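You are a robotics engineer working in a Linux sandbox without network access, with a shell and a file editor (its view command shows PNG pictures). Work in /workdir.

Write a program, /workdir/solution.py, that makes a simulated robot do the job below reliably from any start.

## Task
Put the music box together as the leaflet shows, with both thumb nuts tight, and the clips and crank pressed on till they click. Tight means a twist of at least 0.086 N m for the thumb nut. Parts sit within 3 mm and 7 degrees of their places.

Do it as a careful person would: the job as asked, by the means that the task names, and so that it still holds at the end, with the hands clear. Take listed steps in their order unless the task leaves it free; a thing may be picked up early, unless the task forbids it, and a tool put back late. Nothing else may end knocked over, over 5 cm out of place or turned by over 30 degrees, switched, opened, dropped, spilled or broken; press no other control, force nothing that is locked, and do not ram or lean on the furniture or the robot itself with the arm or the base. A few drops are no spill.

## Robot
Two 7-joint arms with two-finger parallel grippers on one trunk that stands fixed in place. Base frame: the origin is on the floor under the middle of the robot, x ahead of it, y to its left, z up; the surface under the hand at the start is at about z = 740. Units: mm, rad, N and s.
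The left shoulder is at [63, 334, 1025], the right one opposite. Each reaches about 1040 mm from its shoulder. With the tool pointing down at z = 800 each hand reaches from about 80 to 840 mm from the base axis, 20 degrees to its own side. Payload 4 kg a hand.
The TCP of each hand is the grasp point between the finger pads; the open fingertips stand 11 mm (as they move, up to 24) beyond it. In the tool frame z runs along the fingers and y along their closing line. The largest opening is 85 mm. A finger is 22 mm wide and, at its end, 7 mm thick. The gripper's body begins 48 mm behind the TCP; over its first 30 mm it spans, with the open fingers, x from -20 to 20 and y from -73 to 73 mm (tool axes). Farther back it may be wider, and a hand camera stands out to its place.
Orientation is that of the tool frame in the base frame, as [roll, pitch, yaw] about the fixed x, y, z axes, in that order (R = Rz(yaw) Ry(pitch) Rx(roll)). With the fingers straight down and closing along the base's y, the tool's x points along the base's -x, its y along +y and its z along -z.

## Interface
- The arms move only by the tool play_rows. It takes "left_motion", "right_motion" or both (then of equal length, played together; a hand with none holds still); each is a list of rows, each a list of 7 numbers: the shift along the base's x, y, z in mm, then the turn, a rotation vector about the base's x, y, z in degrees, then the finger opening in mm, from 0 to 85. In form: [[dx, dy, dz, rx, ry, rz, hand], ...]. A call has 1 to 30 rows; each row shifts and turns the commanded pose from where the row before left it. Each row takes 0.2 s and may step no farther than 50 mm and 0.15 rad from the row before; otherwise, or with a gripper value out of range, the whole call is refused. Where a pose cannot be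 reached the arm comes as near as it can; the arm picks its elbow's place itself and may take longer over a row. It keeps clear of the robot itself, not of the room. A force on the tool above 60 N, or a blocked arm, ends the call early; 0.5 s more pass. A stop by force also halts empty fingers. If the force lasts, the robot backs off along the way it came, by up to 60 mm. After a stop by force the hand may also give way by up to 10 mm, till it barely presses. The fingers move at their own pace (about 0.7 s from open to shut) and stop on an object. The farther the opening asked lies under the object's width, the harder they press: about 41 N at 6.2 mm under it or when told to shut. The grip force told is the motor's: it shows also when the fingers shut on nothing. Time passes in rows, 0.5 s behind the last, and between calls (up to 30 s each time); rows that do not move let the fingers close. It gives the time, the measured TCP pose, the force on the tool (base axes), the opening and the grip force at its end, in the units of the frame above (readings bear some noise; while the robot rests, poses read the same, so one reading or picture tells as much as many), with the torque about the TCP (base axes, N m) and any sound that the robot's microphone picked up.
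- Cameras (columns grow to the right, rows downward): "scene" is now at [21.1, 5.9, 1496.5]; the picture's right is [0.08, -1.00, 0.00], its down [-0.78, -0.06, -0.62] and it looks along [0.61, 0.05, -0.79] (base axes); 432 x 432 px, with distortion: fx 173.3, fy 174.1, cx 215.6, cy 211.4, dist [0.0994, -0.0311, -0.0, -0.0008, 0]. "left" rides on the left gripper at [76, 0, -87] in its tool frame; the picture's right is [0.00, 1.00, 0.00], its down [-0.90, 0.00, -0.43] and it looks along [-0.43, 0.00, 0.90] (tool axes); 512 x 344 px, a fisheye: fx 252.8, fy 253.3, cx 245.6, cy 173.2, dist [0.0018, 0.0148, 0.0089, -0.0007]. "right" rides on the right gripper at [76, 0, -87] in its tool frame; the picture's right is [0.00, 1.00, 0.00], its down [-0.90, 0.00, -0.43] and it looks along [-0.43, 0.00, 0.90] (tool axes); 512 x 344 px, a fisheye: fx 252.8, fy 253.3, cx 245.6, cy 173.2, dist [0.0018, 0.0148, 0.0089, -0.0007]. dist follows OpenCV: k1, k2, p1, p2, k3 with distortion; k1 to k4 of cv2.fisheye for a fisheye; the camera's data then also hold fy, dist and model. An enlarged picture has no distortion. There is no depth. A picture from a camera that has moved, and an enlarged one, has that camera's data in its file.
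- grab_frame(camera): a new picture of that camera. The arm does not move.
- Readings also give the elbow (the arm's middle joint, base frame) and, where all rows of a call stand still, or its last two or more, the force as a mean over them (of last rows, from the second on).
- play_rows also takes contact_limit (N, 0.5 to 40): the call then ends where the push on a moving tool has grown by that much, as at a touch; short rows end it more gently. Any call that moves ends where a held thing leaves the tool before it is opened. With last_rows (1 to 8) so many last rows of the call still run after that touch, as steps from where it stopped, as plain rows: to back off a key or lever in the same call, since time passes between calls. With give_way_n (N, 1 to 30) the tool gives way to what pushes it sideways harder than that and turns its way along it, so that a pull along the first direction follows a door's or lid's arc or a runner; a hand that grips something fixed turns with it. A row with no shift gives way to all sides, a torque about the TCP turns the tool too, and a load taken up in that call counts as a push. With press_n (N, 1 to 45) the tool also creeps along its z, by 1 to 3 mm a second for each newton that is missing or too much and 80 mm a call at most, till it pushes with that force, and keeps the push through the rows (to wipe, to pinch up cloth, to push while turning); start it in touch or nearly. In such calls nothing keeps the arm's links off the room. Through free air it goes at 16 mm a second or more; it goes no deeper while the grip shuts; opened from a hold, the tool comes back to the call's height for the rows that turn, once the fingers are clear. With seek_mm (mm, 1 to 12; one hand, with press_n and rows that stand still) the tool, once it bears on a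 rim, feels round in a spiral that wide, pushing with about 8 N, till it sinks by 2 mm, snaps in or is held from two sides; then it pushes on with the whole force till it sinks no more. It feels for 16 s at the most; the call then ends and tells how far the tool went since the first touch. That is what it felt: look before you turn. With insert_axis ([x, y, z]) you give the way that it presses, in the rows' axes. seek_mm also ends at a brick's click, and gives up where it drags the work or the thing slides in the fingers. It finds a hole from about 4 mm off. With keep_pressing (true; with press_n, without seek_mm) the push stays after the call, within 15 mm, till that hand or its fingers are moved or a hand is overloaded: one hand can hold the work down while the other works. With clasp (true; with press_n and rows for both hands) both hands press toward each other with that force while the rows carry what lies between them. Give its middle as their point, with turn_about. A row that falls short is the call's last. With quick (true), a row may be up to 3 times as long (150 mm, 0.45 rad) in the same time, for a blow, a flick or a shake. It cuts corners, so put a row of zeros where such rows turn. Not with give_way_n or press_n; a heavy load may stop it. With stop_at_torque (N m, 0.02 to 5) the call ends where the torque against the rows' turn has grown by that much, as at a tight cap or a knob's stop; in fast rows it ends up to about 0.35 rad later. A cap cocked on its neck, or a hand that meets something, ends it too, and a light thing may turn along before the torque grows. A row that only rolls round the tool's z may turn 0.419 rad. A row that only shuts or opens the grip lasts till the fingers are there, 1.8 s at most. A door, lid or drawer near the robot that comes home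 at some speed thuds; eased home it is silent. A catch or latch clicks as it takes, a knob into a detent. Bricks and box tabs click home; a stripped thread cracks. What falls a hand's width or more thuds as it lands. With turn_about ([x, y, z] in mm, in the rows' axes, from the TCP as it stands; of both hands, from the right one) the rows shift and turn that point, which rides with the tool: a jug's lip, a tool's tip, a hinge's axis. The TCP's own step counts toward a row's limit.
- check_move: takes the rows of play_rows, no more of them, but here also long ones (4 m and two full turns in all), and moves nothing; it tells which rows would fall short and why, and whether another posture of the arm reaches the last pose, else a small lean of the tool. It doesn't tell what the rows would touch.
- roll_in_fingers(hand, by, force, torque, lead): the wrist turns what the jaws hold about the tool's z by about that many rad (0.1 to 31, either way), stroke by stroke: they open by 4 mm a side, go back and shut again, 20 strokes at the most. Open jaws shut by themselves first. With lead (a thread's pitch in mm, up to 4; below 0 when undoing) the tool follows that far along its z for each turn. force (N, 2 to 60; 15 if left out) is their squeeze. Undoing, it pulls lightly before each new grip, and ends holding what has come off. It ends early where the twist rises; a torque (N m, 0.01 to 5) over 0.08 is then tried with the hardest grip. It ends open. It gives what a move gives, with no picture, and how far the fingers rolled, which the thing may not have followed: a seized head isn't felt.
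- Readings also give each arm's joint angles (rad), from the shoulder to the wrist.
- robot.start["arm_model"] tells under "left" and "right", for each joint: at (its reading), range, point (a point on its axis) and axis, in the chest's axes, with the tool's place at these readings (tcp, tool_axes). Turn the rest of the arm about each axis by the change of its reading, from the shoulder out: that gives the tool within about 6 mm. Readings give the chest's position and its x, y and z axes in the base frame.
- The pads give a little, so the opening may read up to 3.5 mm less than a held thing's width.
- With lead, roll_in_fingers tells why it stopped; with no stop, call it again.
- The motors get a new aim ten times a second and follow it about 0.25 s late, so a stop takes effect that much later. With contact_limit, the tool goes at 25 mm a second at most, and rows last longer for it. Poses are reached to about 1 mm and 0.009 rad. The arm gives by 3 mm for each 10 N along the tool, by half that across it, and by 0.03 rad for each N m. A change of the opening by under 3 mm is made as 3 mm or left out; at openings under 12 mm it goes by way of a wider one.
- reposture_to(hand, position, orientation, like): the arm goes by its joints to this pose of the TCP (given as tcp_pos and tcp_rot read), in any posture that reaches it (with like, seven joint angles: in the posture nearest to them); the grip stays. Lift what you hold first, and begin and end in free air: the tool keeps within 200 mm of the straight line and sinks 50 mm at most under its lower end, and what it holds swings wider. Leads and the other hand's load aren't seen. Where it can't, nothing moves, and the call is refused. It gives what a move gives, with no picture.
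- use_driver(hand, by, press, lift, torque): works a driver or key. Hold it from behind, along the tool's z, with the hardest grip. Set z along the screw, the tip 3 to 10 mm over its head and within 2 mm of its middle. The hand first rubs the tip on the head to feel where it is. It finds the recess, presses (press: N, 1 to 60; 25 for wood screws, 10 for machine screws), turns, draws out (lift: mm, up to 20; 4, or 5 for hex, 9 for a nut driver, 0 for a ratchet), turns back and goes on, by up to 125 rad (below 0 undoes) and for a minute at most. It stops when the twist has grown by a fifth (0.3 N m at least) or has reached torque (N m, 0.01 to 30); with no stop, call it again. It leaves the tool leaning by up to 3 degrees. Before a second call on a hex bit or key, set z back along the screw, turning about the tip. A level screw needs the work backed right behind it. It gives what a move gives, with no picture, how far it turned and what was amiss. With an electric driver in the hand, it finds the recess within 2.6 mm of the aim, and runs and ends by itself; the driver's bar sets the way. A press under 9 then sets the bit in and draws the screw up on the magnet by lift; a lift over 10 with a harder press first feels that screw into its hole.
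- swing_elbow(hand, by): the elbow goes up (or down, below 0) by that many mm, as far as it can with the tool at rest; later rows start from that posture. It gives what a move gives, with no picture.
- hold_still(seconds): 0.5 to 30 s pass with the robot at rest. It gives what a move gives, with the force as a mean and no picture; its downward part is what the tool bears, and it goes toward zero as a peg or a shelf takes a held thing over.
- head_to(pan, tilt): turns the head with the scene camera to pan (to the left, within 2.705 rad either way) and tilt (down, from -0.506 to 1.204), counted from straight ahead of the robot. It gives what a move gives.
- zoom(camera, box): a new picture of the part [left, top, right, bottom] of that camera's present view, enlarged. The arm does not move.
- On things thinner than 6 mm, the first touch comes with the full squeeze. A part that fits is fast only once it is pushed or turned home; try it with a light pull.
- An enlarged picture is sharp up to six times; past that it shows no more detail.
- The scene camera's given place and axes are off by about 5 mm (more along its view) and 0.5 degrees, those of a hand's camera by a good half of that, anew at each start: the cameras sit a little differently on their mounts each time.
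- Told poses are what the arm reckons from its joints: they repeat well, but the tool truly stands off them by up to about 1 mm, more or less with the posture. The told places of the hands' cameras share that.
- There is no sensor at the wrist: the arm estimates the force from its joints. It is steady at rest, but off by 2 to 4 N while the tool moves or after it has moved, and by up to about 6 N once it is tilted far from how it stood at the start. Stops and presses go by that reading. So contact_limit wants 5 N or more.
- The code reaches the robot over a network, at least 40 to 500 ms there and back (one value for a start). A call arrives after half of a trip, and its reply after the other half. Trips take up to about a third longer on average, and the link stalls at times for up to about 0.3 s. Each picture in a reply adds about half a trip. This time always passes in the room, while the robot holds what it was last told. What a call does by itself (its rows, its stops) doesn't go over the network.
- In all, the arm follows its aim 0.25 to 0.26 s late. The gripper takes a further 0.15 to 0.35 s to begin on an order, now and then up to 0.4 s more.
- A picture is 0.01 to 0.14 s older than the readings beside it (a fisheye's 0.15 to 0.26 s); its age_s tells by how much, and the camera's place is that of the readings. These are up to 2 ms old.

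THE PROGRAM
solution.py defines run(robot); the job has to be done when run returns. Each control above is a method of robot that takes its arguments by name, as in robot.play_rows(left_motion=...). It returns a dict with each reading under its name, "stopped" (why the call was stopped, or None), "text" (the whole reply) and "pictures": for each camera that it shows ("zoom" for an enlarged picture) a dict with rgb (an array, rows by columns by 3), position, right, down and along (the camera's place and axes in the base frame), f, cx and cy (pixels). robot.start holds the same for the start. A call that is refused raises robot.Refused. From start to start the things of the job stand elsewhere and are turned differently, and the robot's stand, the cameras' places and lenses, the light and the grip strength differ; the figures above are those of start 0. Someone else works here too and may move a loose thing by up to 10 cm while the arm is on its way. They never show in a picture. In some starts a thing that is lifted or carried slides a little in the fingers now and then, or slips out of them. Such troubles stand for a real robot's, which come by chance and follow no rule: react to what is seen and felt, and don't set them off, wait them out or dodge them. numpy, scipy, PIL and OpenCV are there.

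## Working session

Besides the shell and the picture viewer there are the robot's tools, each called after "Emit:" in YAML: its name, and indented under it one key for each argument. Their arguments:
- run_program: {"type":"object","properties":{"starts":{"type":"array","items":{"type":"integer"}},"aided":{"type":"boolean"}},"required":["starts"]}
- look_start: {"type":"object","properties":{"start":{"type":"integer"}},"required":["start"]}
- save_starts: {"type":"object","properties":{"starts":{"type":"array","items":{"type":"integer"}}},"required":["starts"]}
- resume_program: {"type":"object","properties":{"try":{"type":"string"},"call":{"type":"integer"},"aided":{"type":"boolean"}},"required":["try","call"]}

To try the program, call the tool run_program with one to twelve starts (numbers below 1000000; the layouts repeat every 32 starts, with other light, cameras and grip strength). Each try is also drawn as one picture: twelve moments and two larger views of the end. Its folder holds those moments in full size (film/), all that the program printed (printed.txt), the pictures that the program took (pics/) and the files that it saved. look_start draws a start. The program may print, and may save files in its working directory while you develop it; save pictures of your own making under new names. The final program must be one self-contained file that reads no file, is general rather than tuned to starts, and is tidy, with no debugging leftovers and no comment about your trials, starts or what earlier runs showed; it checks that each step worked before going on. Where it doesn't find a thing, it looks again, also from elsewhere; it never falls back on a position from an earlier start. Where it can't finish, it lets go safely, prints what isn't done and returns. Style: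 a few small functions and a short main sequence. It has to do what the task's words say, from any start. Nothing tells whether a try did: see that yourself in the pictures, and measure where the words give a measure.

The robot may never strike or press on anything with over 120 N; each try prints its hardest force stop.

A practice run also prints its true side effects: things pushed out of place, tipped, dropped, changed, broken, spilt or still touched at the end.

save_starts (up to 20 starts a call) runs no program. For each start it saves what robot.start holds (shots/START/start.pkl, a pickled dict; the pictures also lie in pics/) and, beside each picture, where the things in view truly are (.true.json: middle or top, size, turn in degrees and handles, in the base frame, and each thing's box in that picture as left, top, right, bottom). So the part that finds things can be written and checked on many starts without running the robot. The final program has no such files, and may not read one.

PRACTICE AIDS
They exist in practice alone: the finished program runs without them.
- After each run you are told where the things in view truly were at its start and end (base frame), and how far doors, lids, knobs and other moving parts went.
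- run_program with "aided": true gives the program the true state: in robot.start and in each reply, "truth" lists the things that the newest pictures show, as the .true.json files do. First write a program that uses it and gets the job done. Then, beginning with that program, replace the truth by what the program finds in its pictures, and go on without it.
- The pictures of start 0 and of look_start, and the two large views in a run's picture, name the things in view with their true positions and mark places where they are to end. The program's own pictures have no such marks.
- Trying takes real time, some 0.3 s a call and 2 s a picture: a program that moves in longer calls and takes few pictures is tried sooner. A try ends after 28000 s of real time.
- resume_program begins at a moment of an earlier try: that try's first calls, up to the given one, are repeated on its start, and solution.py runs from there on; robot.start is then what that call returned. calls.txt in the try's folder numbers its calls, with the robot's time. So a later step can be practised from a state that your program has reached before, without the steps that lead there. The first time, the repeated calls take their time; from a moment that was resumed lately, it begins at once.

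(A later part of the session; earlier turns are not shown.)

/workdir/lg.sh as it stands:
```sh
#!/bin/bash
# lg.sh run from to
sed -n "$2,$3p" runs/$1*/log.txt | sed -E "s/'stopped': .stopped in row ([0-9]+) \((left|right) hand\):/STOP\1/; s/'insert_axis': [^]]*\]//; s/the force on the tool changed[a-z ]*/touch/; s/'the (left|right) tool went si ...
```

```bash
cd /workdir && ./lg.sh 020_start34 538 550 200 | grep -v TRUTH | head -5; grep -n "snap\|click" runs/020_start34/log.txt | cut -c1-40;  sed -n 532p runs/020_start34/log.txt | cut -c230-; ./lg.sh 020_start36 412 435 140 | grep -E "match|cl: 7"; ./lg.sh 020_start40 111 131 140 | grep -E "cylinder"; echo; ./lg.sh 020_start35 176 224 130 | grep -E "cl: 7|TRUTH"; echo;  ./lg.sh 020_start35 284 348 130 | grep -E "cl: 7|TRUTH"
```

```text
455 r n7 -> [ 30.39 -141.23 83.83] F[-11.9 -32.4 7.4] g0.0/27 {'press_n': 45, } {'heard': 'snap', 'stops so far': 1}
456 r n7 -> [ 28.45 -143.1 83.73] F[ 2.8 -4.3 -0.8] g0.0/29 {'press_n': 4, } {'stops so far': 1}
457 r n5 d[ -0.92 -19.98 -0. ] -> [ 27.72 -158.94 83.93] F[ 1.7 1.6 -0.3] g0.0/30 {'stops so far': 1}
458 r n2 d[ 0.38 -4.18 -0.2 ] -> [ 27.99 -163.93 83.93] F[1.8 0. 0.3] g0.0/29 {'stops so far': 1}
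459 l n5 d[-0. 0. 30.] -> [ 19.25 56.07 111.73] F[ 2.6 -0.9 2.1] g0.0/27 {'stops so far': 1}
224:200 l play n7 d[0. 0. 0.] -> [19.5  
254:223 l play n7 d[0. 0. 0.] -> [ 19.36
541:455 r play n7 d[0. 0. 0.] -> [  30.3
the arm was blocked; the commanded pose is n', 'stops so far': 1}
332 l n6 d[ 0.49 -0.52 -9.79] -> [ 17.32 55.33 110.99] F[-2.2 -0.6 3.4] g0.0/27 {cl: 7} 
 d103 match drawer 0.78 at [-123.3 -1.7 22.82] moved [-0.32 0.02 0.24] [ 0.15 0. -0.07]
 d104 match case 0.92 at [ 0.14 -0.03 42.99] moved [0.35 0.01 0.49] [-0. 0.02 0. ]
 d105 match drawer 0.78 at [-112.27 -1.43 22.85] moved [0.01 0.01 0.02] [-0.03 -0.01 -0.05]
 d106 match case 0.73 at [ 0.1 -0.13 42.5 ] moved [-0.03 -0.1 0. ] [-0. 0. 0.01]
345 r n22 d[38.99 0.76 0. ] -> [-120.05 -2.91 30.08] F[0.9 1.2 0.3] g54.0/36 {cl: 7} {STOP5 touch'}
 d107 match drawer 0.77 at [-114.78 -2.2 22.15] moved [ 0. -0. -0.04] [-0.09 -0.05 0.03]
 d108 match case 0.78 at [ 0.71 -0.49 44.08] moved [ 0.61 -0.36 1.58] [ 0.13 -0.31 0.14]
352 r n22 d[38.99 0.86 -0. ] -> [-119.65 -2.01 30.38] F[-1.4 -0.7 0.5] g54.0/37 {cl: 7} {STOP6 touch'}
 d109 match drawer 0.78 at [-114.66 -1.2 23.29] moved [ 0.01 -0.01 0.02] [ 0.05 -0.13 0. ]
 d110 match case 0.00 at [ 0.93 -0.39 42.5 ] moved [0. 0. 0.] [-0. 0. -0.]
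 d111 match case 0.17 at [14.9 2.35 42.78] moved [13.97 2.74 0.28] [ 0.12 -0.09 -2.07]
 d112 match case 0.28 at [-10.99 -25.62 42.93] moved [-11.92 -25.23 0.43] [-0.31 -0.38 29.12]
 d22 match cylinder 0.66 at [ 55.13 301.5 24.75] moved [0.45 0.1 0.34] [-0.51 -0. -0.18]
 TRUTH pin cylinder [ 56. 301. 55.] {'yaw': 3.0, 'tilt': 90}
 d23 match cylinder 0.53 at [ 55.92 301.75 57.34] moved [0.82 1.13 2.2 ] [-1.57 -0. 0.65]
 TRUTH pin cylinder [ 17. -35. 121.] {'yaw': 11.0, 'tilt': 92}
 d24 match cylinder 0.55 at [ 17.76 -33.6 122.92] moved [ 0.22 -0.18 -0.52] [ 0.29 -0. 0.17]
 TRUTH pin cylinder [ 19. -34. 91.] {'yaw': 10.0, 'tilt': 92}
 d26 match cylinder 0.54 at [ 20.04 -32.9 91.68] moved [ 0.81 0.19 -0.16] [ 0.18 -0. 0.59]
 TRUTH pin cylinder [ 19. -35. 82.] {'yaw': 7.0, 'tilt': 91}
 d28 match cylinder 0.49 at [ 19.49 -34.03 82.95] moved [-0.11 -0.21 -0.04] [-0.02 0. -0.09]
TROUBLE the pin cylinder sits badly in the fingers

 TRUTH bearing clip [17. 49. 98.] {'yaw': 88.0, 'tilt': 7}
 TRUTH bearing clip [18. 49. 89.] {'yaw': 88.0, 'tilt': 7}
155 l n7 d[-0. -0. -9.] -> [17.89 71.88 90.4 ] F[-0.2 -3.5 1.2] g33.7/41 {cl: 7} {STOP7 touch'}
 TRUTH bearing clip [16. 49. 86.] {'yaw': 88.0, 'tilt': 7}
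160 l n7 d[-0. -0. -9.] -> [16.21 71.03 90.9 ] F[-0.9 -2.7 0.7] g33.7/40 {cl: 7} {STOP6 touch'}
165 l n7 d[ 0. -0. -9.] -> [18. 71.48 90.8 ] F[-1.9 -1.2 0.8] g33.7/40 {cl: 7} {STOP6 touch'}
170 l n7 d[-0. 0. -9.] -> [17.8 71.48 90.7 ] F[-2.1 -1.4 1.5] g33.7/40 {cl: 7} {STOP6 touch'}
175 l n7 d[-0. -0. -9.] -> [15.9 71.42 90.3 ] F[-2.4 -2.3 0.2] g33.7/40 {cl: 7} {STOP7 touch'}
 TRUTH bearing clip [16. 50. 92.] {'yaw': 88.0, 'tilt': 7}
180 l n7 d[-0. -0. -9.] -> [17.79 71.78 90.7 ] F[-4.7 -0.8 6. ] g33.7/40 {cl: 7} 
186 l n7 d[-0. 0. -9.] -> [16.99 71.65 90.8 ] F[-3.5 -0.5 4.1] g33.7/40 {cl: 7} 

 TRUTH bearing clip [-217. 354. 34.] {'yaw': 178.0, 'tilt': 104}
 TRUTH bearing clip [-159. 48. 75.] {'yaw': 5.0, 'tilt': 83}
 TRUTH bearing clip [ 16. -63. 113.] {'yaw': -91.0, 'tilt': 3}
 TRUTH bearing clip [ 18. -62. 99.] {'yaw': -90.0, 'tilt': 4}
 TRUTH bearing clip [ 18. -61. 88.] {'yaw': -90.0, 'tilt': 4}
254 r n7 d[-0. 0. -9.] -> [ 18.09 -83.62 88.62] F[-3.7 4.3 1.8] g33.7/40 {cl: 7} {STOP6 touch'}
 TRUTH bearing clip [ 19. -61. 92.] {'yaw': -91.0, 'tilt': 6}
259 r n7 d[-0. 0. -9.] -> [ 16.98 -83.25 88.62] F[-2.3 3.1 3.2] g33.7/41 {cl: 7} {STOP6 touch'}
264 r n7 d[-0. 0. -9.] -> [ 18.18 -83.41 89.12] F[-2.2 4.4 2.6] g33.7/40 {cl: 7} {STOP6 touch'}
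 TRUTH bearing clip [ 18. -59. 80.] {'yaw': -91.0, 'tilt': 8}
269 r n7 d[-0. 0. -9.] -> [ 17.23 -81.84 83.82] F[-3.3 3.7 1.8] g33.7/40 {cl: 7} 
 TRUTH bearing clip [ 18. -55. 77.] {'yaw': -92.0, 'tilt': 6}
278 r n10 d[ 0.33 0.03 -17.93] -> [ 14.32 -65.83 111.22] F[-0.7 4.6 1.4] g0.0/27 {cl: 7} {STOP9 touch'}
279 r n5 d[ 0.13 -0.67 -6.63] -> [ 14.32 -66.03 110.62] F[-1. 2.7 1.7] g0.0/27 {cl: 7} {STOP5 touch'}
```

```bash
cd /workdir && wc -l src/*.py && cat src/00*.py src/10_geometry.py 2>/dev/null | head -150
```

```text
  332 src/10_geometry.py
  139 src/20_parts.py
  295 src/30_vision.py
  166 src/40_arms.py
  181 src/50_planning.py
  214 src/60_bench.py
  462 src/70_skills.py
 1789 total
"""Puts the music box together as its leaflet shows.

Every part is described as a few solids. Poses come from fitting these solids to enlarged camera pictures;
grasps are planned so that the hand is clear both where a part lies and where it goes. Lengths are in mm.
"""
import copy
import itertools
from contextlib import contextmanager, nullcontext, suppress
from dataclasses import dataclass
from functools import cache, cached_property, partial

import cv2
import numpy as np
from scipy.spatial.transform import Rotation

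# ---------------------------------------------------------------- poses (4 x 4 matrices)

O = np.zeros(3)
X, Y, Z = AXES = np.eye(3)
RANDOM = np.random.default_rng(0)
inv = np.linalg.inv


def norm(v):
    return np.linalg.norm(v, axis=-1)


def unit(v):
    return v / np.maximum(norm(v), 1e-9)[..., None]


def dot(a, b):
    return (a * b).sum(-1)


def frame(place=O, axes=AXES):
    pose = np.zeros((*np.broadcast_shapes(np.shape(place)[:-1], np.shape(axes)[:-2]), 4, 4))
    pose[..., :3, :3], pose[..., :3, 3], pose[..., 3, 3] = axes, place, 1
    return pose


def turn(axis, degrees):
    return frame(axes=Rotation.from_rotvec(unit(np.asarray(axis, float)) * np.radians(degrees)[..., None]).as_matrix())


def apply(pose, points):
    """Points moved by a pose, or by each of many poses."""
    if np.ndim(points) == 1:
        return pose[..., :3, :3] @ points + pose[..., :3, 3]
    return points @ pose[..., :3, :3].swapaxes(-1, -2) + pose[..., None, :3, 3]


def rotvec(pose):
    return Rotation.from_matrix(pose[..., :3, :3]).as_rotvec()


def between(a, b):
    """The angle between two directions, in degrees."""
    return np.degrees(np.arccos(np.clip(dot(unit(a), unit(b)), -1, 1)))


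def angle_about(axis, a, b):
    return np.arctan2(dot(axis, np.cross(a, b)), dot(a, b))


def tipping(a, b):
    """The shortest turn that takes direction a to direction b."""
    axis = np.cross(a, b)
    return turn(axis if norm(axis) > 1e-6 else np.cross(a, AXES[np.argmin(np.abs(a))]), between(a, b))


def nudged(pose, twist, about):
    """The pose, turned about a point by twist[:3] (rad) and shifted by twist[3:]."""
    return frame(about + twist[..., 3:], Rotation.from_rotvec(twist[..., :3]).as_matrix()) @ frame(-about) @ pose


def twist_between(a, b, about):
    """The twist with which nudged(a, twist, about) is b."""
    change = b @ inv(a)
    return np.r_[rotvec(change), apply(change, about) - about]


def apart(a, b):
    """By how many degrees two poses are turned against each other."""
    return np.degrees(np.arccos(np.clip(((a * b)[..., :3, :3].sum((-1, -2)) - 1) / 2, -1, 1)))


def raised(pose, height):
    return frame(np.multiply.outer(height, Z)) @ pose


def levelled(pose):
    """The pose, stood upright on the plane z = 0."""
    return frame(pose[:3, 3] * (1, 1, 0), (tipping(pose[:3, 2], Z) @ pose)[:3, :3])


def beyond(value, easy, limit):
    """A cost that is 0 up to an easy value, grows to 1 at a limit and is endless past it."""
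    share = np.maximum((value - easy) / (limit - easy), 0)
    return np.where(share > 1, np.inf, share ** 2)


def spread(low, high, step):
    """The middles of equal pieces, about one step long, between two values."""
    count = max(1, round(abs(high - low) / step))
    return low + (high - low) * (np.arange(count) + 0.5) / count


def directions(count):
    """Directions spread evenly over the sphere."""
    height, angle = spread(-1, 1, 2 / count), np.pi * (3 - 5 ** 0.5) * np.arange(count)
    return np.c_[np.sqrt(1 - height ** 2)[:, None] * np.c_[np.cos(angle), np.sin(angle)], height]


def drawn(weights, count):
    """Indices drawn evenly by weight."""
    return np.searchsorted(np.cumsum(weights), spread(0, 1, 1 / count) * np.sum(weights))


# ---------------------------------------------------------------- solids

SIGHTS = directions(160)
SAMPLES = 48
COLOURS = {  # least and most brightness, red over green and green over blue: logarithms, counted from the mat's
    'mat': ((-9, -0.1, -0.1), (0.4, 0.07, 0.11)), 'pine': ((-0.9, 0.2, 0.4), (9, 0.42, 0.7)),
    'black': ((-9, 0.03, 0.11), (-0.1, 0.28, 0.38)), 'steel': ((-0.1, 0.03, 0.11), (9, 0.22, 0.4)),
    'brass': ((-9, 0.1, 0.7), (9, 0.48, 9)), 'copper': ((-9, 0.46, 0.45), (9, 0.9, 9)),
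    'walnut': ((-9, 0.3, 0.25), (0.4, 0.55, 0.55)), 'red': ((-9, 0.62, 0), (9, 9, 0.45))}


@dataclass
class Box:
    """A box between two corners, with rounded edges (one radius, or one for each axis)."""
    low: tuple
    high: tuple
    colour: str
    fillet: object = 0.0

    def edges(self, step):
        """Yields point, tangent, the normals of the two faces that meet there, and the radius of the rounding."""
        ends, fillet = np.array([self.low, self.high], float), self.fillet * np.ones(3)
        for (a, b, c), i, j in itertools.product(((0, 1, 2), (1, 2, 0), (2, 0, 1)), (0, 1), (0, 1)):
            low, high = ends[:, a] + max(fillet[b], fillet[c]) * np.array([1, -1])
            for along in spread(low, high, step) if high > low + 1 else ():
                point = along * AXES[a] + ends[i, b] * AXES[b] + ends[j, c] * AXES[c]
                yield point, AXES[a], (2 * i - 1) * AXES[b], (2 * j - 1) * AXES[c], fillet[a]

    def skin(self, step):
        """Yields point and normal all over the surface."""
        ends = np.array([self.low, self.high], float)
```

```bash
cd /workdir && cat src/30_vision.py
```

```text
# ---------------------------------------------------------------- pictures

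def screened(screens, points, eye):
    """Which points are hidden from an eye by any of some (shape, pose, margin)."""
    hidden = np.zeros(len(points), bool)
    for shape, pose, margin in screens:
        hidden |= shape.hides(apply(inv(pose), points), apply(inv(pose), eye), margin)
    return hidden


class View:
    """An enlarged picture with the pose of its camera."""

    def __init__(self, picture):
        axes = Rotation.from_matrix(np.column_stack([picture[k] for k in ('right', 'down', 'along')])).as_matrix()
        self.pose = frame(picture['position'], axes)
        self.f, self.centre = picture['f'], np.array([picture['cx'], picture['cy']])
        self.rgb = np.asarray(picture['rgb'], np.float32)
        self.size = np.array(self.rgb.shape[1::-1])
        self.screens = []
        self.slopes = {}

    @property
    def eye(self):
        return self.pose[:3, 3]

    def within(self, pose):
        """The same view in the frame of a pose."""
        view = copy.copy(self)
        view.pose, view.screens = inv(pose) @ self.pose, [(shape, inv(pose) @ at, margin) for shape, at, margin in self.screens]
        return view

    def flatten(self, local):
        return self.centre + self.f * local[..., :2] / np.maximum(local[..., 2:], 1)

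    def project(self, points):
        return self.flatten((points - self.eye) @ self.pose[:3, :3])

    def rays(self, pixels):
        flat = (np.asarray(pixels) - self.centre) / self.f
        return unit(flat @ self.pose[:3, :2].T + self.pose[:3, 2])

    def at_height(self, pixels, height):
        rays = self.rays(pixels)
        return self.eye + rays * ((height - self.eye[2]) / np.minimum(rays[..., 2:], -1e-3))

    def scale(self, point):
        """Pixels to a millimetre at a point."""
        return self.f / max(dot(point - self.eye, self.pose[:3, 2]), 1)

    def shows(self, points):
        """Which points are in the picture and not behind the things listed as its screens."""
        pixels = self.project(points)
        return ((pixels > 3) & (pixels < self.size - 4)).all(-1) & ~screened(self.screens, points, self.eye)

    @cached_property
    def colours(self):
        """For each pixel, one bit for each of the colours that it may be."""
        tones = np.log(cv2.GaussianBlur(self.rgb, (0, 0), 0.7) + 8) @ np.array([[1 / 3, 1, 0], [1 / 3, -1, 1], [1 / 3, 0, -1]])
        usual_mat = np.array([4.35, -0.09, -0.14])
        mat = (np.abs(tones - usual_mat) < (0.7, 0.1, 0.12)).all(-1)
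        tones -= np.median(tones[mat], 0) if mat.mean() > 0.02 else usual_mat
        return sum(cv2.inRange(tones, *np.array(ends, float)) & 1 << bit for bit, ends in enumerate(COLOURS.values()))

    def slope(self, blur):
        """Gradients of brightness and, counting more since shadows leave it alone, of hue."""
        if blur not in self.slopes:
            tones = cv2.GaussianBlur((self.rgb + 20) ** 1.5, (0, 0), blur)
            gain = 0.11 * (blur + 0.5) / cv2.dilate(tones, np.ones((6 * blur + 1,) * 2))
            mix = np.array([[0.33, 1.2, 0.8], [0.34, -1.2, 0.8], [0.33, 0, -1.6]], np.float32)
            self.slopes[blur] = [cv2.Sobel(tones, -1, *order) * gain @ mix for order in ((1, 0), (0, 1))]
        return self.slopes[blur]

    def ridges(self, blur, faint):
        """Edge directions at twice their angle, about 1 long on an edge and fading beside it."""
        if (blur, faint) not in self.slopes:
            across, down = self.slope(1)
            ridges = np.dstack([dot(down, down) - dot(across, across), -2 * dot(across, down)])
            ridges /= cv2.dilate(norm(ridges), np.ones((5, 5)))[..., None] + faint ** 2
            self.slopes[blur, faint] = cv2.GaussianBlur(ridges, (0, 0), blur) * np.hypot(blur / 1.2, 1)
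        return self.slopes[blur, faint]

    def nearest_edges(self, pixels, normals, reach, faint):
        """How far along each normal the likeliest edge lies, and how clear it is (0 to 1)."""
        steps = np.linspace(-reach, reach, 2 * int(min(reach, 14)) + 3)
        where = (pixels[:, None] + steps[:, None] * normals[:, None]).astype(np.float32)
        across, down = (cv2.remap(g, where, None, cv2.INTER_LINEAR) for g in self.slope(2 if reach > 14 else 1))
        nx, ny = normals.T[:, :, None, None]
        strength = np.maximum(norm(across * nx + down * ny) - norm(down * nx - across * ny), 0)
        before, here, after = strength[:, :-2], strength[:, 1:-1], strength[:, 2:]
        clear = here ** 2 / (here ** 2 + faint ** 2) * (here >= before) * (here > after)
        best = np.arange(len(pixels)), np.argmax(clear * here ** 0.5 * np.exp(-1.5 * (steps[1:-1] / reach) ** 2), 1)
        lean = (before - after)[best] / np.minimum(2 * (before - 2 * here + after)[best], -1e-9)
        return steps[1:-1][best[1]] + np.clip(lean, -1, 1) * (steps[1] - steps[0]), clear[best]


def behind(views, screens):
    """The same views, with more things known to be in the way."""
    views = [copy.copy(view) for view in views]
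    for view in views:
        view.screens = view.screens + screens
    return views


def edge_errors(shape, pose, view, reach):
    """For the edge points in sight: the points, their pixels to a mm of movement, errors in pixels, weights, clarity."""
    points, tangents, weights = shape.outline(apply(inv(pose), view.eye))
    points, tangents = apply(pose, points), tangents @ pose[:3, :3].T
    shown = view.shows(points)
    if shown.sum() < 3:
        return None
    points, tangents, weights = points[shown], tangents[shown], weights[shown]
    pixels = view.project(points)
    along = view.project(points + 0.1 * tangents) - pixels
    normals = unit(along)[:, ::-1] * (1, -1)
    rates = np.stack([dot(view.project(points + 0.1 * axis) - pixels, normals) * 10 for axis in AXES], 1)
    errors, clear = view.nearest_edges(pixels, normals, reach, shape.faint)
    return points, rates, errors, weights * np.minimum(10 * norm(along) / norm(rates), 1), clear


def fit(shape, pose, views, reaches=(4, 4, 3, 2, 1.5, 1, 1, 0.7, 0.7), doubt=(20, 20, 20, 15, 15, 15)):
    """Moves a pose till the shape's edges lie on those in the pictures; also gives the share of edges that do.

    doubt tells how far off the first pose may be: in degrees about the axes, and in mm along them.
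    """
    first, shifts = pose, np.zeros((len(views), 3))
    slack = np.r_[np.radians(doubt[:3]), doubt[3:], np.full(shifts.size, 0.4 if len(views) > 1 else 0.01)]
    for reach in reaches:
        middle, normal = apply(pose, shape.middle), np.diag(slack ** -2.0)
        pull = normal @ np.r_[twist_between(pose, first, middle), -shifts.ravel()]
        matched, total = 0.0, 1e-9
        for i, view in enumerate(views):
            scale = view.scale(middle)
            pixels = max(reach * scale, 2.5)
            found = edge_errors(shape, frame(shifts[i]) @ pose, view, pixels)
            if found is None:
                continue
            points, rates, errors, weights, clear = found
            rows = np.zeros((len(points), len(pull)))
            rows[:, :3], rows[:, 3:6], rows[:, 6 + 3 * i:9 + 3 * i] = np.cross(points - middle, rates), rates, rates
            trust = weights * clear / (errors ** 2 + (0.3 * pixels) ** 2) / 4
            normal += rows.T @ (rows * trust[:, None])
            pull += rows.T @ (errors * trust)
            matched += np.sum(weights * clear * np.exp(-0.5 * (errors / max(1.0, shape.rough * scale)) ** 2))
            total += weights.sum()
        step = np.linalg.solve(normal, pull)
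        pose, shifts = nudged(pose, step[:6], middle), shifts + step[6:].reshape(-1, 3)
    return pose, matched / total


def likeness(shape, poses, view, blur, colour=None):
    """How well each of many poses explains a picture, from 0 to 1: by its edges and, if one is named, by colour."""
    def at(image, pixels):
        return cv2.remap(image, pixels, None, cv2.INTER_NEAREST)

    sights = np.einsum('nji,nj->ni', poses[:, :3, :3], view.eye - apply(poses, shape.middle))
    used, which = np.unique(np.argmax(sights @ SIGHTS.T, 1), return_inverse=True)
    points, colours = (np.array(column)[which] for column in zip(*map(shape.aspect, used)))
    local = apply((inv(view.pose) @ poses).astype(np.float32), points.astype(np.float32))
    edges, ahead, beside, skin = np.split(view.flatten(local).astype(np.float32), 4, 1)
    dx, dy = np.moveaxis(ahead - edges, -1, 0)
    ridges = at(view.ridges(round(max(blur * view.scale(apply(poses[0], shape.middle)), 1)), shape.faint), edges)
    score = np.clip((ridges[..., 0] * (dx * dx - dy * dy) + ridges[..., 1] * 2 * dx * dy) / (dx * dx + dy * dy + 1e-9), 0, 1)
    if colour:
        spilt = at(view.colours, beside) >> list(COLOURS).index(colour) & 1
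        score = 0.55 * score + 0.45 * (at(view.colours, skin) >> colours & 1) - 0.45 * spilt
    return score.mean(1)


def search(shape, poses, views, steps, blurs, colour=None):
    """Lets the likeliest of many poses climb by ever smaller random steps (degrees and mm); gives those that end best."""
    def rate(poses, blur):
        return sum(likeness(shape, poses, view, blur, colour) for view in views) / len(views)

    poses = poses[np.argsort(-rate(poses, blurs[0]))]
    for stage, blur in enumerate(blurs):
        poses = np.repeat(poses[:int(52 * 0.5 ** stage) + 8], 30, 0)
        twists = RANDOM.normal(size=(len(poses), 6)) * np.r_[np.radians(steps[:3]), steps[3:]] * 0.7 ** stage
        twists[::30] = 0
        poses = nudged(poses, twists, apply(poses, shape.middle))
        scores = rate(poses, blur).reshape(-1, 30)
        order = np.argsort(-scores.max(1))
        poses = poses[30 * order + scores.argmax(1)[order]]
    return poses


def best(finds):
    """The one of some (pose, score) with the highest score."""
    return max(finds, key=lambda find: find[1], default=(None, 0))


def merit(shape, views, find):
    """Ranks (pose, score) of one shape so that each further edge that a pose explains counts for it."""
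    (pose, score), length = find, 0
    for eye in (apply(inv(pose), view.eye) for view in views):
        points, tangents, weights = shape.outline(eye)
        length += weights @ norm(np.cross(tangents, unit(points - eye)))
    return score ** 2 * length


def match(shape, pose, views, doubt, colour=None, fine=0.7):
    """Finds a shape near a pose that may be off by so many degrees about, and mm along, the axes."""
    doubt, middle = np.array(doubt, float), apply(pose, shape.middle)
    usual, blurs = np.r_[np.radians(doubt[:3]), doubt[3:]], np.geomspace(max(doubt[3:].max() / 2.5, fine), fine * 0.7, 6)
    guesses = search(shape, nudged(pose, RANDOM.normal(size=(2500, 6)) * usual, middle), views, doubt / 3, blurs, colour)
    finds = [fit(shape, guess, views, fine * np.array([4, 3, 2, 2, 1.5, 1, 1]), doubt) for guess in (pose, *guesses[:5])]
    return max(finds, key=lambda find: merit(shape, views, find) * 0.985 ** norm(twist_between(pose, find[0], middle) / usual) ** 2)


def resting(shape, up):
    """The pose in which a shape lies on the plane z = 0, its middle over the origin, with one of its directions up."""
    pose = tipping(up, Z) @ frame(-shape.middle)
    return frame(-Z * apply(pose, shape.cloud)[:, 2].min()) @ pose


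def scattered(shape, up, count=1200):
    """Such poses turned at random, and leaning a little."""
    rest, leans = resting(shape, up), np.c_[RANDOM.normal(size=(count, 2)) * 3 / shape.radius, np.zeros((count, 4))]
    return turn(Z, RANDOM.uniform(0, 360, count)) @ nudged(rest, leans, apply(rest, shape.middle))


def patches(view, colour, area):
    """The pixels of each patch of a colour that shows, unscreened, over a level area between two corners."""
    mask = cv2.morphologyEx(view.colours >> list(COLOURS).index(colour) & 1, cv2.MORPH_OPEN, np.ones((3, 3)))
    pixels = np.argwhere(mask)[:, ::-1]
    places = view.at_height(pixels, area[0][2] + 10)
    pixels = pixels[view.shows(places) & ((places > area[0]) & (places < area[1]))[:, :2].all(1)]
    labels = cv2.connectedComponents(cv2.dilate(mask, np.ones((3, 3))))[1][pixels[:, 1], pixels[:, 0]]
    return [pixels[labels == label] for label in np.unique(labels)]


def spot(shape, colour, ups, view, area):
    """Yields a pose and a score for each patch of a shape's colour in a picture, and each way that it may lie."""
    tinted = shape.tinted(colour)
    face, step = np.sort(np.ptp(tinted, axis=0))[1:].prod(), max(1.5, shape.radius / 40)
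    steps = np.r_[np.array([60, 60, 100]) * step / shape.radius, step, step, 0.3]
    for pixels, up in itertools.product(patches(view, colour, area), ups):
        if 0.06 < len(pixels) / view.scale(view.at_height(pixels.mean(0), area[0][2])) ** 2 / face < 4:
            poses = frame(Z * area[0][2]) @ scattered(shape, up)
            middles, aims = apply(poses, tinted.mean(0)), RANDOM.choice(pixels, (3, len(poses))).mean(0)
            poses = frame(view.at_height(aims, middles[:, 2:]) - middles) @ poses
            pose = search(shape, poses, [view], steps, step * np.array([1.5, 1.2, 0.9, 0.7]), colour)[0]
            pose, score = fit(shape, pose, [view], step * np.array([2, 2, 1.5, 1, 1]), 5 * steps)
            yield pose, 0.3 * score + 0.7 * likeness(shape, pose[None], view, 0, colour)[0]


def credit(kind, pose, views):
    """How far a part's pose can be believed, whatever its edges say: it has to show, in its colours, above the board."""
    shape, middle = kind.shape, apply(pose, kind.shape.middle)
    if middle[2] < -8 or BOARD.contains(middle):
        return 0
    return np.mean([min(view.shows(apply(pose, shape.outline(apply(inv(pose), view.eye))[0])).mean() / 0.7, 1)
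                    * (0.5 + likeness(shape, pose[None], view, 0.5, kind.colour)[0]) for view in views])


def recognise(kind, pose, views):
    """The pose and score of a part that lies near a pose, whichever way it is turned."""
    def rank(find):
        return merit(shape, views, find) * credit(kind, find[0], views) ** 2

    shape, ups, step = kind.shape, kind.rests + kind.ups, max(1.5, kind.shape.radius / 40)
    steps = np.r_[np.ones(3) * 90 * step / shape.radius, np.ones(3) * step]
    area = apply(pose, shape.cloud).min(0) + np.array([(-150, -150, 0), (250, 250, 0)])
    spotted, _ = best(spot(shape, kind.colour, ups, views[0], area))
    finds = [match(shape, guess, views, np.r_[steps[:3], 4, 4, 8], kind.colour) for guess in (pose, spotted) if guess is not None]
    for doubt, coarse in (((5, 5, 8), 1.4), ((2.5, 2.5, 5), 1)):
        for turns in [scattered(shape, up, 3000) for up in ups] + [frame(axes=Rotation.random(6000, RANDOM).as_matrix())]:
            middles = apply(pose, shape.middle) + RANDOM.normal(size=(len(turns), 3)) * doubt
            guesses = search(shape, frame(middles - apply(turns, shape.middle)) @ turns, views, coarse * steps,
                             coarse * step * np.array([1.5, 1.1, 0.8, 0.6, 0.4]), kind.colour)
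            finds += [fit(shape, guess, views, (3, 2, 2, 1.5, 1, 0.7, 0.7)) for guess in guesses[:2]]
        pose, _ = max(finds, key=rank)
    centre = frame(shape.tinted(kind.colour).mean(0))
    flips = centre @ flipped(spins(2)) @ inv(centre)
    pose, score = max(finds + [match(shape, guess, views, steps, kind.colour) for guess in pose @ flips], key=rank)
    return pose, score * min(credit(kind, pose, views), 1)


def in_hand(kind, pose, view):
    """The pose and score, in the tool's frame, of a held part that may have slid between the pads or, if round, rolled."""
    roll = 8 if kind in (CRANK, COVER) else 2.5
    still = fit(kind.shape, pose, [view], (1.5, 1.5, 1, 0.7, 0.5, 0.4, 0.4), (1.5, 2, 1.5, 0.6, 0.6, 0.6))
    slid = [match(kind.shape, pose, [view], (roll, turned, roll, way, roll / 3, way), fine=0.4) for turned, way in ((6, 2), (16, 5))]
    found, score = max(still, *slid, key=lambda find: merit(kind.shape, [view], find) * (1.25 if find is still else 1))
    return kind.like(found, pose), score


def slot_clarity(cover, view):
    """How clearly both sides of the slot show where they would be if the cover had this pose."""
    wall = SLOT + np.stack(np.meshgrid(spread(-8, 8, 0.25), 0, spread(-13, 15, 0.25)), -1)[0]
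    tones = np.log(cv2.remap(view.rgb, view.project(apply(cover, wall)).astype(np.float32), None, cv2.INTER_LINEAR) + 8)
    steps = norm(np.median(np.gradient(cv2.GaussianBlur(tones, (0, 0), 3), axis=0), axis=1))
    return steps.reshape(2, -1)[:, 8:-8].max(1).min()
```

```bash
cd /workdir && cat src/50_planning.py
```

```text
# ---------------------------------------------------------------- planning

PLAY = 3.5      # room between each open finger and the part
DETOUR = 1.5    # the cost of setting a part down on its way


class Terrain:
    """How high things stand over each square millimetre of the table."""
    CORNER, SIZE = np.array([-350, -650]), np.array([800, 1300])

    def __init__(self, things):
        top = np.full(self.SIZE, -8, np.float32)
        points = np.vstack([apply(pose, shape.cloud) for shape, pose in things])
        np.maximum.at(top, self.cells(points), points[:, 2])
        self.tops = {0: cv2.morphologyEx(top, cv2.MORPH_CLOSE, np.ones((9, 9)))}

    def cells(self, points):
        return tuple(np.moveaxis(np.clip(points[..., :2] - self.CORNER + 0.5, 0, self.SIZE - 1).astype(int), -1, 0))

    def room(self, poses, points, margin):
        """For each pose, the least height of some points over what stands within a margin of them."""
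        if margin not in self.tops:
            self.tops[margin] = cv2.dilate(self.tops[0], cv2.getStructuringElement(cv2.MORPH_ELLIPSE, (2 * margin + 1,) * 2))
        points = apply(poses, points)
        return (points[..., 2] - self.tops[margin][self.cells(points)]).min(-1)

    def crowding(self, tools, width, play):
        """How near the hand, open by some play round a width, comes to things on its way down to poses; endless if it hits."""
        cost = np.zeros(len(tools))
        for points, margin, least in zip(hand_points(width, play), (1, 4, 12), (0.8, 2, 8)):
            left = cost < np.inf
            cost[left] += 0.5 * beyond(self.room(tools[left], points, margin), 3 * least, least)
            cost[left] += 0.3 * (self.room(tools[left], points, 2 * margin + 2) < 0)
        return cost

    def effort(self, arm, tools, width, play=PLAY):
        """How hard it is for an arm to come down to tool poses; endless where it can't."""
        cost = beyond(between(-tools[..., :3, 2], Z), 0, 68) + 1.5 * beyond(np.abs(tools[..., 2, 1]), 0, 0.75)
        for height in (0, 50):
            cost[cost < np.inf] += arm.strain(raised(tools[cost < np.inf], height)) / 2
        cost[cost < np.inf] += self.crowding(tools[cost < np.inf], width, play)
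        return cost


@cache
def grasps_of(kind):
    """The ways to hold a kind of part: the tool's poses in its frame, the widths, and how poorly each one holds."""
    found, cloud = [], Shape(kind.shape.solids, 1.2).cloud
    pitch, aside, deep = np.array(list(itertools.product(range(0, 360, 15), (-9, -6, -3, 0, 3, 6, 9), (-2.5, -1, 1, 3, 5, 7.5, 11, 15)))).T
    for middle, line, width in ((np.array(m), line, w) for m, lines, w in kind.pinches for line in lines):
        pinch, tip = frame(middle) @ tipping(Y, line), tip_of(width)
        tools = turn(Y, pitch) @ frame(np.outer(aside, X) + np.outer(deep - tip, Z))
        points = apply(inv(pinch), cloud)
        *faces, proud = (apply(inv(tools), points[chosen][::chosen.sum() // 300 + 1]) for chosen in (
            *(np.abs(points[:, 1] - side * width / 2) < 0.5 for side in (1, -1)), np.abs(points[:, 1]) > width / 2 + 0.8))
        free = ~((np.abs(proud[..., 0]) < 12.5) & (proud[..., 2] < tip + 1.5)).any(1)
        depths = [np.where(np.abs(face[free, :, 0]) < 10, tip - face[free, :, 2], 0) for face in faces]
        held = np.array([(np.abs(depth - 19) < 18).sum(1) for depth in depths])
        share = (held / held.max(1, keepdims=True, initial=1)).min(0)
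        cost = 2.2 * beyond(share, 1, 0.1) + 1.5 * beyond(depths[0].max(1), 17, 0) + 0.03 * np.abs(aside[free])
        found += [(pinch @ tool, width, c) for tool, c in zip(tools[free], cost) if c < np.inf]
    return tuple(map(np.array, zip(*found)))


def efforts(arms, terrain, kind, pose, chosen=True):
    """The effort of holding a part at a pose: for each of its twins, each arm and each of the chosen grasps."""
    grasps, widths, _ = grasps_of(kind)
    cost = np.full((len(kind.twins), len(arms), len(grasps)), np.inf)
    for (i, arm), width in itertools.product(enumerate(arms), set(widths)):
        these = chosen & (widths == width)
        cost[:, i, these] = terrain.effort(arm, (pose @ kind.twins)[:, None] @ grasps[these], width)
    return cost


def rests_for(kind, terrain, pose):
    """Poses in which a part can be set down, on the freest places along the mat: as it usually lies, or as it does now."""
    room = np.minimum(cv2.distanceTransform(np.uint8(np.abs(terrain.tops[0]) < 1), cv2.DIST_L2, 5), kind.shape.radius + 50)
    cells = np.argwhere(room > 0.8 * kind.shape.radius + 8)
    places, room = cells + terrain.CORNER, room[tuple(cells.T)]
    places = {tuple(places[np.argmax(room - norm(places - (-120, y)) / 3)]) for y in range(-280, 281, 140)}
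    poses, usual = [], between((pose @ kind.twins)[:, None, 2, :3], np.array(kind.rests)).min() < 25
    for up in kind.rests if usual else [*kind.rests, pose[2, :3]]:
        upright = kind.axis is not None and abs(dot(kind.axis, up)) > 0.99
        poses += [frame((*place, 0)) @ spin @ resting(kind.shape, up) for place in places for spin in spins(1 if upright else 8)]
    return np.array(poses)


@dataclass
class Move:
    """A way to take a part somewhere."""
    cost: float
    arm: Arm
    grasp: np.ndarray   # the tool's pose in the part's frame
    width: float
    end: np.ndarray     # the part's pose at the end
    last: bool          # whether that is its goal


def plan(arms, terrain, kind, start, goals, onward):
    """The best next move of a part, given the cost of bringing it to each goal with each arm and grasp.

    Where no grasp serves both ends well, the part first goes to a rest, to be taken anew by either hand.
    """
    grasps, widths, poorness = grasps_of(kind)
    start = raised(start, np.clip(-terrain.room(start, kind.shape.cloud, 0), 0, 2))
    ends, taking = list(goals), efforts(arms, terrain, kind, start) + poorness
    if taking.min() + onward.min() + DETOUR < (taking + onward.min(0)).min():
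        useful = (np.minimum(taking.min(0), onward.min(0)).min(0) < np.inf) | (RANDOM.random(len(grasps)) < 0.15)
        ends += list(rests_for(kind, terrain, start))
        leaving, retaking = (np.array([efforts(arms, terrain, kind, raised(rest, drop), useful).min(0) for rest in ends[len(goals):]])
                             for drop in (3, 0))
        leaving = np.minimum(leaving + 1, retaking)
        for _ in range(3):
            from_rests = (retaking + poorness + onward.min(0)).min((1, 2), keepdims=True)
            onward = np.concatenate([onward[:len(goals)], leaving + DETOUR + from_rests])
    cost = taking + onward.min(0)
    twin, side, index = np.unravel_index(np.argmin(cost), cost.shape)
    arm, grasp, end = arms[side], kind.twins[twin] @ grasps[index], np.argmin(onward[:, side, index])
    poses = ends[end] @ kind.twins
    pose = poses[np.argmin(terrain.effort(arm, raised(poses, 3) @ grasp, widths[index]))]
    return Move(cost.min(), arm, grasp, widths[index], pose, end < len(goals))


def backed(tool, distance):
    """The tool drawn back from a part: as nearly upward as the pads can slide."""
    return frame(distance * unit(Z - tool[2, 1] * tool[:3, 1])) @ tool


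def touches(point, direction):
    """Tool poses in which the shut fingers' tips push on a point in a direction."""
    leans = turn(Y, np.arange(-75, 76, 15))
    contacts = np.outer(np.sign(leans[:, 2, 0].round(3)), 6.35 * X) + (tip_of(0) - 4.5) * Z + 4.5 * leans[:, 2, :3]
    return (frame(point) @ tipping(Z, direction) @ spins(12)[:, None] @ leans @ frame(-contacts)).reshape(-1, 4, 4)


def straight(arm, start, end):
    """Poses on the straight line between two, turning the way round that the wrist allows."""
    lean = tipping(start[:3, 2], end[:3, 2])
    roll = np.degrees(angle_about(end[:3, 2], (lean @ start)[:3, 0], end[:3, 0]))
    twist, ways = np.r_[rotvec(lean), (end - start)[:3, 3]], []
    for angle in (roll, roll - np.copysign(360, roll)):
        shares = np.linspace(0, 1, int(max(norm(twist[3:]) / 34, np.hypot(angle, apart(lean, frame())) / 8)) + 2)
        ways.append(nudged(start, shares[:, None] * twist, start[:3, 3]) @ turn(Z, shares * angle))
    return min(ways, key=lambda way: np.abs(np.unwrap(arm.posture(way)[0][:, 6])).max())


def route(arm, terrain, end, load=()):
    """A way for the hand, and the points of its load, up, across and down to a pose."""
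    start, points = arm.pose, np.vstack([*hand_points(round(arm.read('finger_gap'), -1), 3), *load])
    halfway = straight(arm, start, end)
    halfway = halfway[len(halfway) // 2]
    upright = frame(halfway[:3, 3], (tipping(halfway[:3, 2], -Z) @ halfway)[:3, :3])
    options = []
    for stops in ([], [upright], *([frame(back * X) @ pose for pose in poses]
                                   for back in (80, -80, -160) for poses in ([upright], [start, end], [start, upright, end]))):
        poses = [start, *stops, end]
        way = np.concatenate([straight(arm, a, b) for a, b in zip(poses, poses[1:])])
        lift = np.maximum(20 - terrain.room(way, points, 20), 0)
        steps = np.maximum(np.abs(np.subtract.outer(*[np.arange(len(way))] * 2)) - 2, 0)
        way = raised(way, (lift - 12 * steps).max(1))
        strain = np.minimum(arm.strain(way), 30)
        options.append((strain.max() + strain.mean() + lift.max() / 100 + len(way) / 15, [*way, end]))
    return min(options, key=lambda option: option[0])[1]


def viewpoint(arm, terrain, screens, point, distance, shunned=(), facing=O):
    """A tool pose from which, and from a little to either side of which, the hand's camera sees a point or a face."""
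    bearing, slant = np.array(list(itertools.product(range(0, 360, 45), (12, 24, 36)))).T
    cameras = frame(point) @ turn(Z, bearing) @ turn(Y, slant) @ frame(distance * Z)
    tools, eyes = cameras[:, None] @ spins(18) @ turn(X, 172) @ inv(arm.mount), cameras[:, :3, 3]
    around = point + 12 * np.array([X, Y, -X, -Y]) + 6 * Z
    poorness = 3 * np.array([screened(screens, around, eye).mean() for eye in eyes]) + np.abs(slant - 24) / 30
    squarely = unit(eyes - point) @ facing
    poorness += sum(2 * (norm(eyes - eye) < 120) for eye in shunned) - 2 * squarely - 8 * np.abs(squarely)
    cost = sum(terrain.effort(arm, tools @ frame(side * Y + 25 * Z), OPEN, 0) for side in (-STEREO, STEREO))
    cost += apart(tools, arm.pose) / 200 + poorness[:, None]
    if cost.min() == np.inf:
        raise Trouble('no camera can be brought over the place')
    return tools[np.unravel_index(np.argmin(cost), cost.shape)]
```

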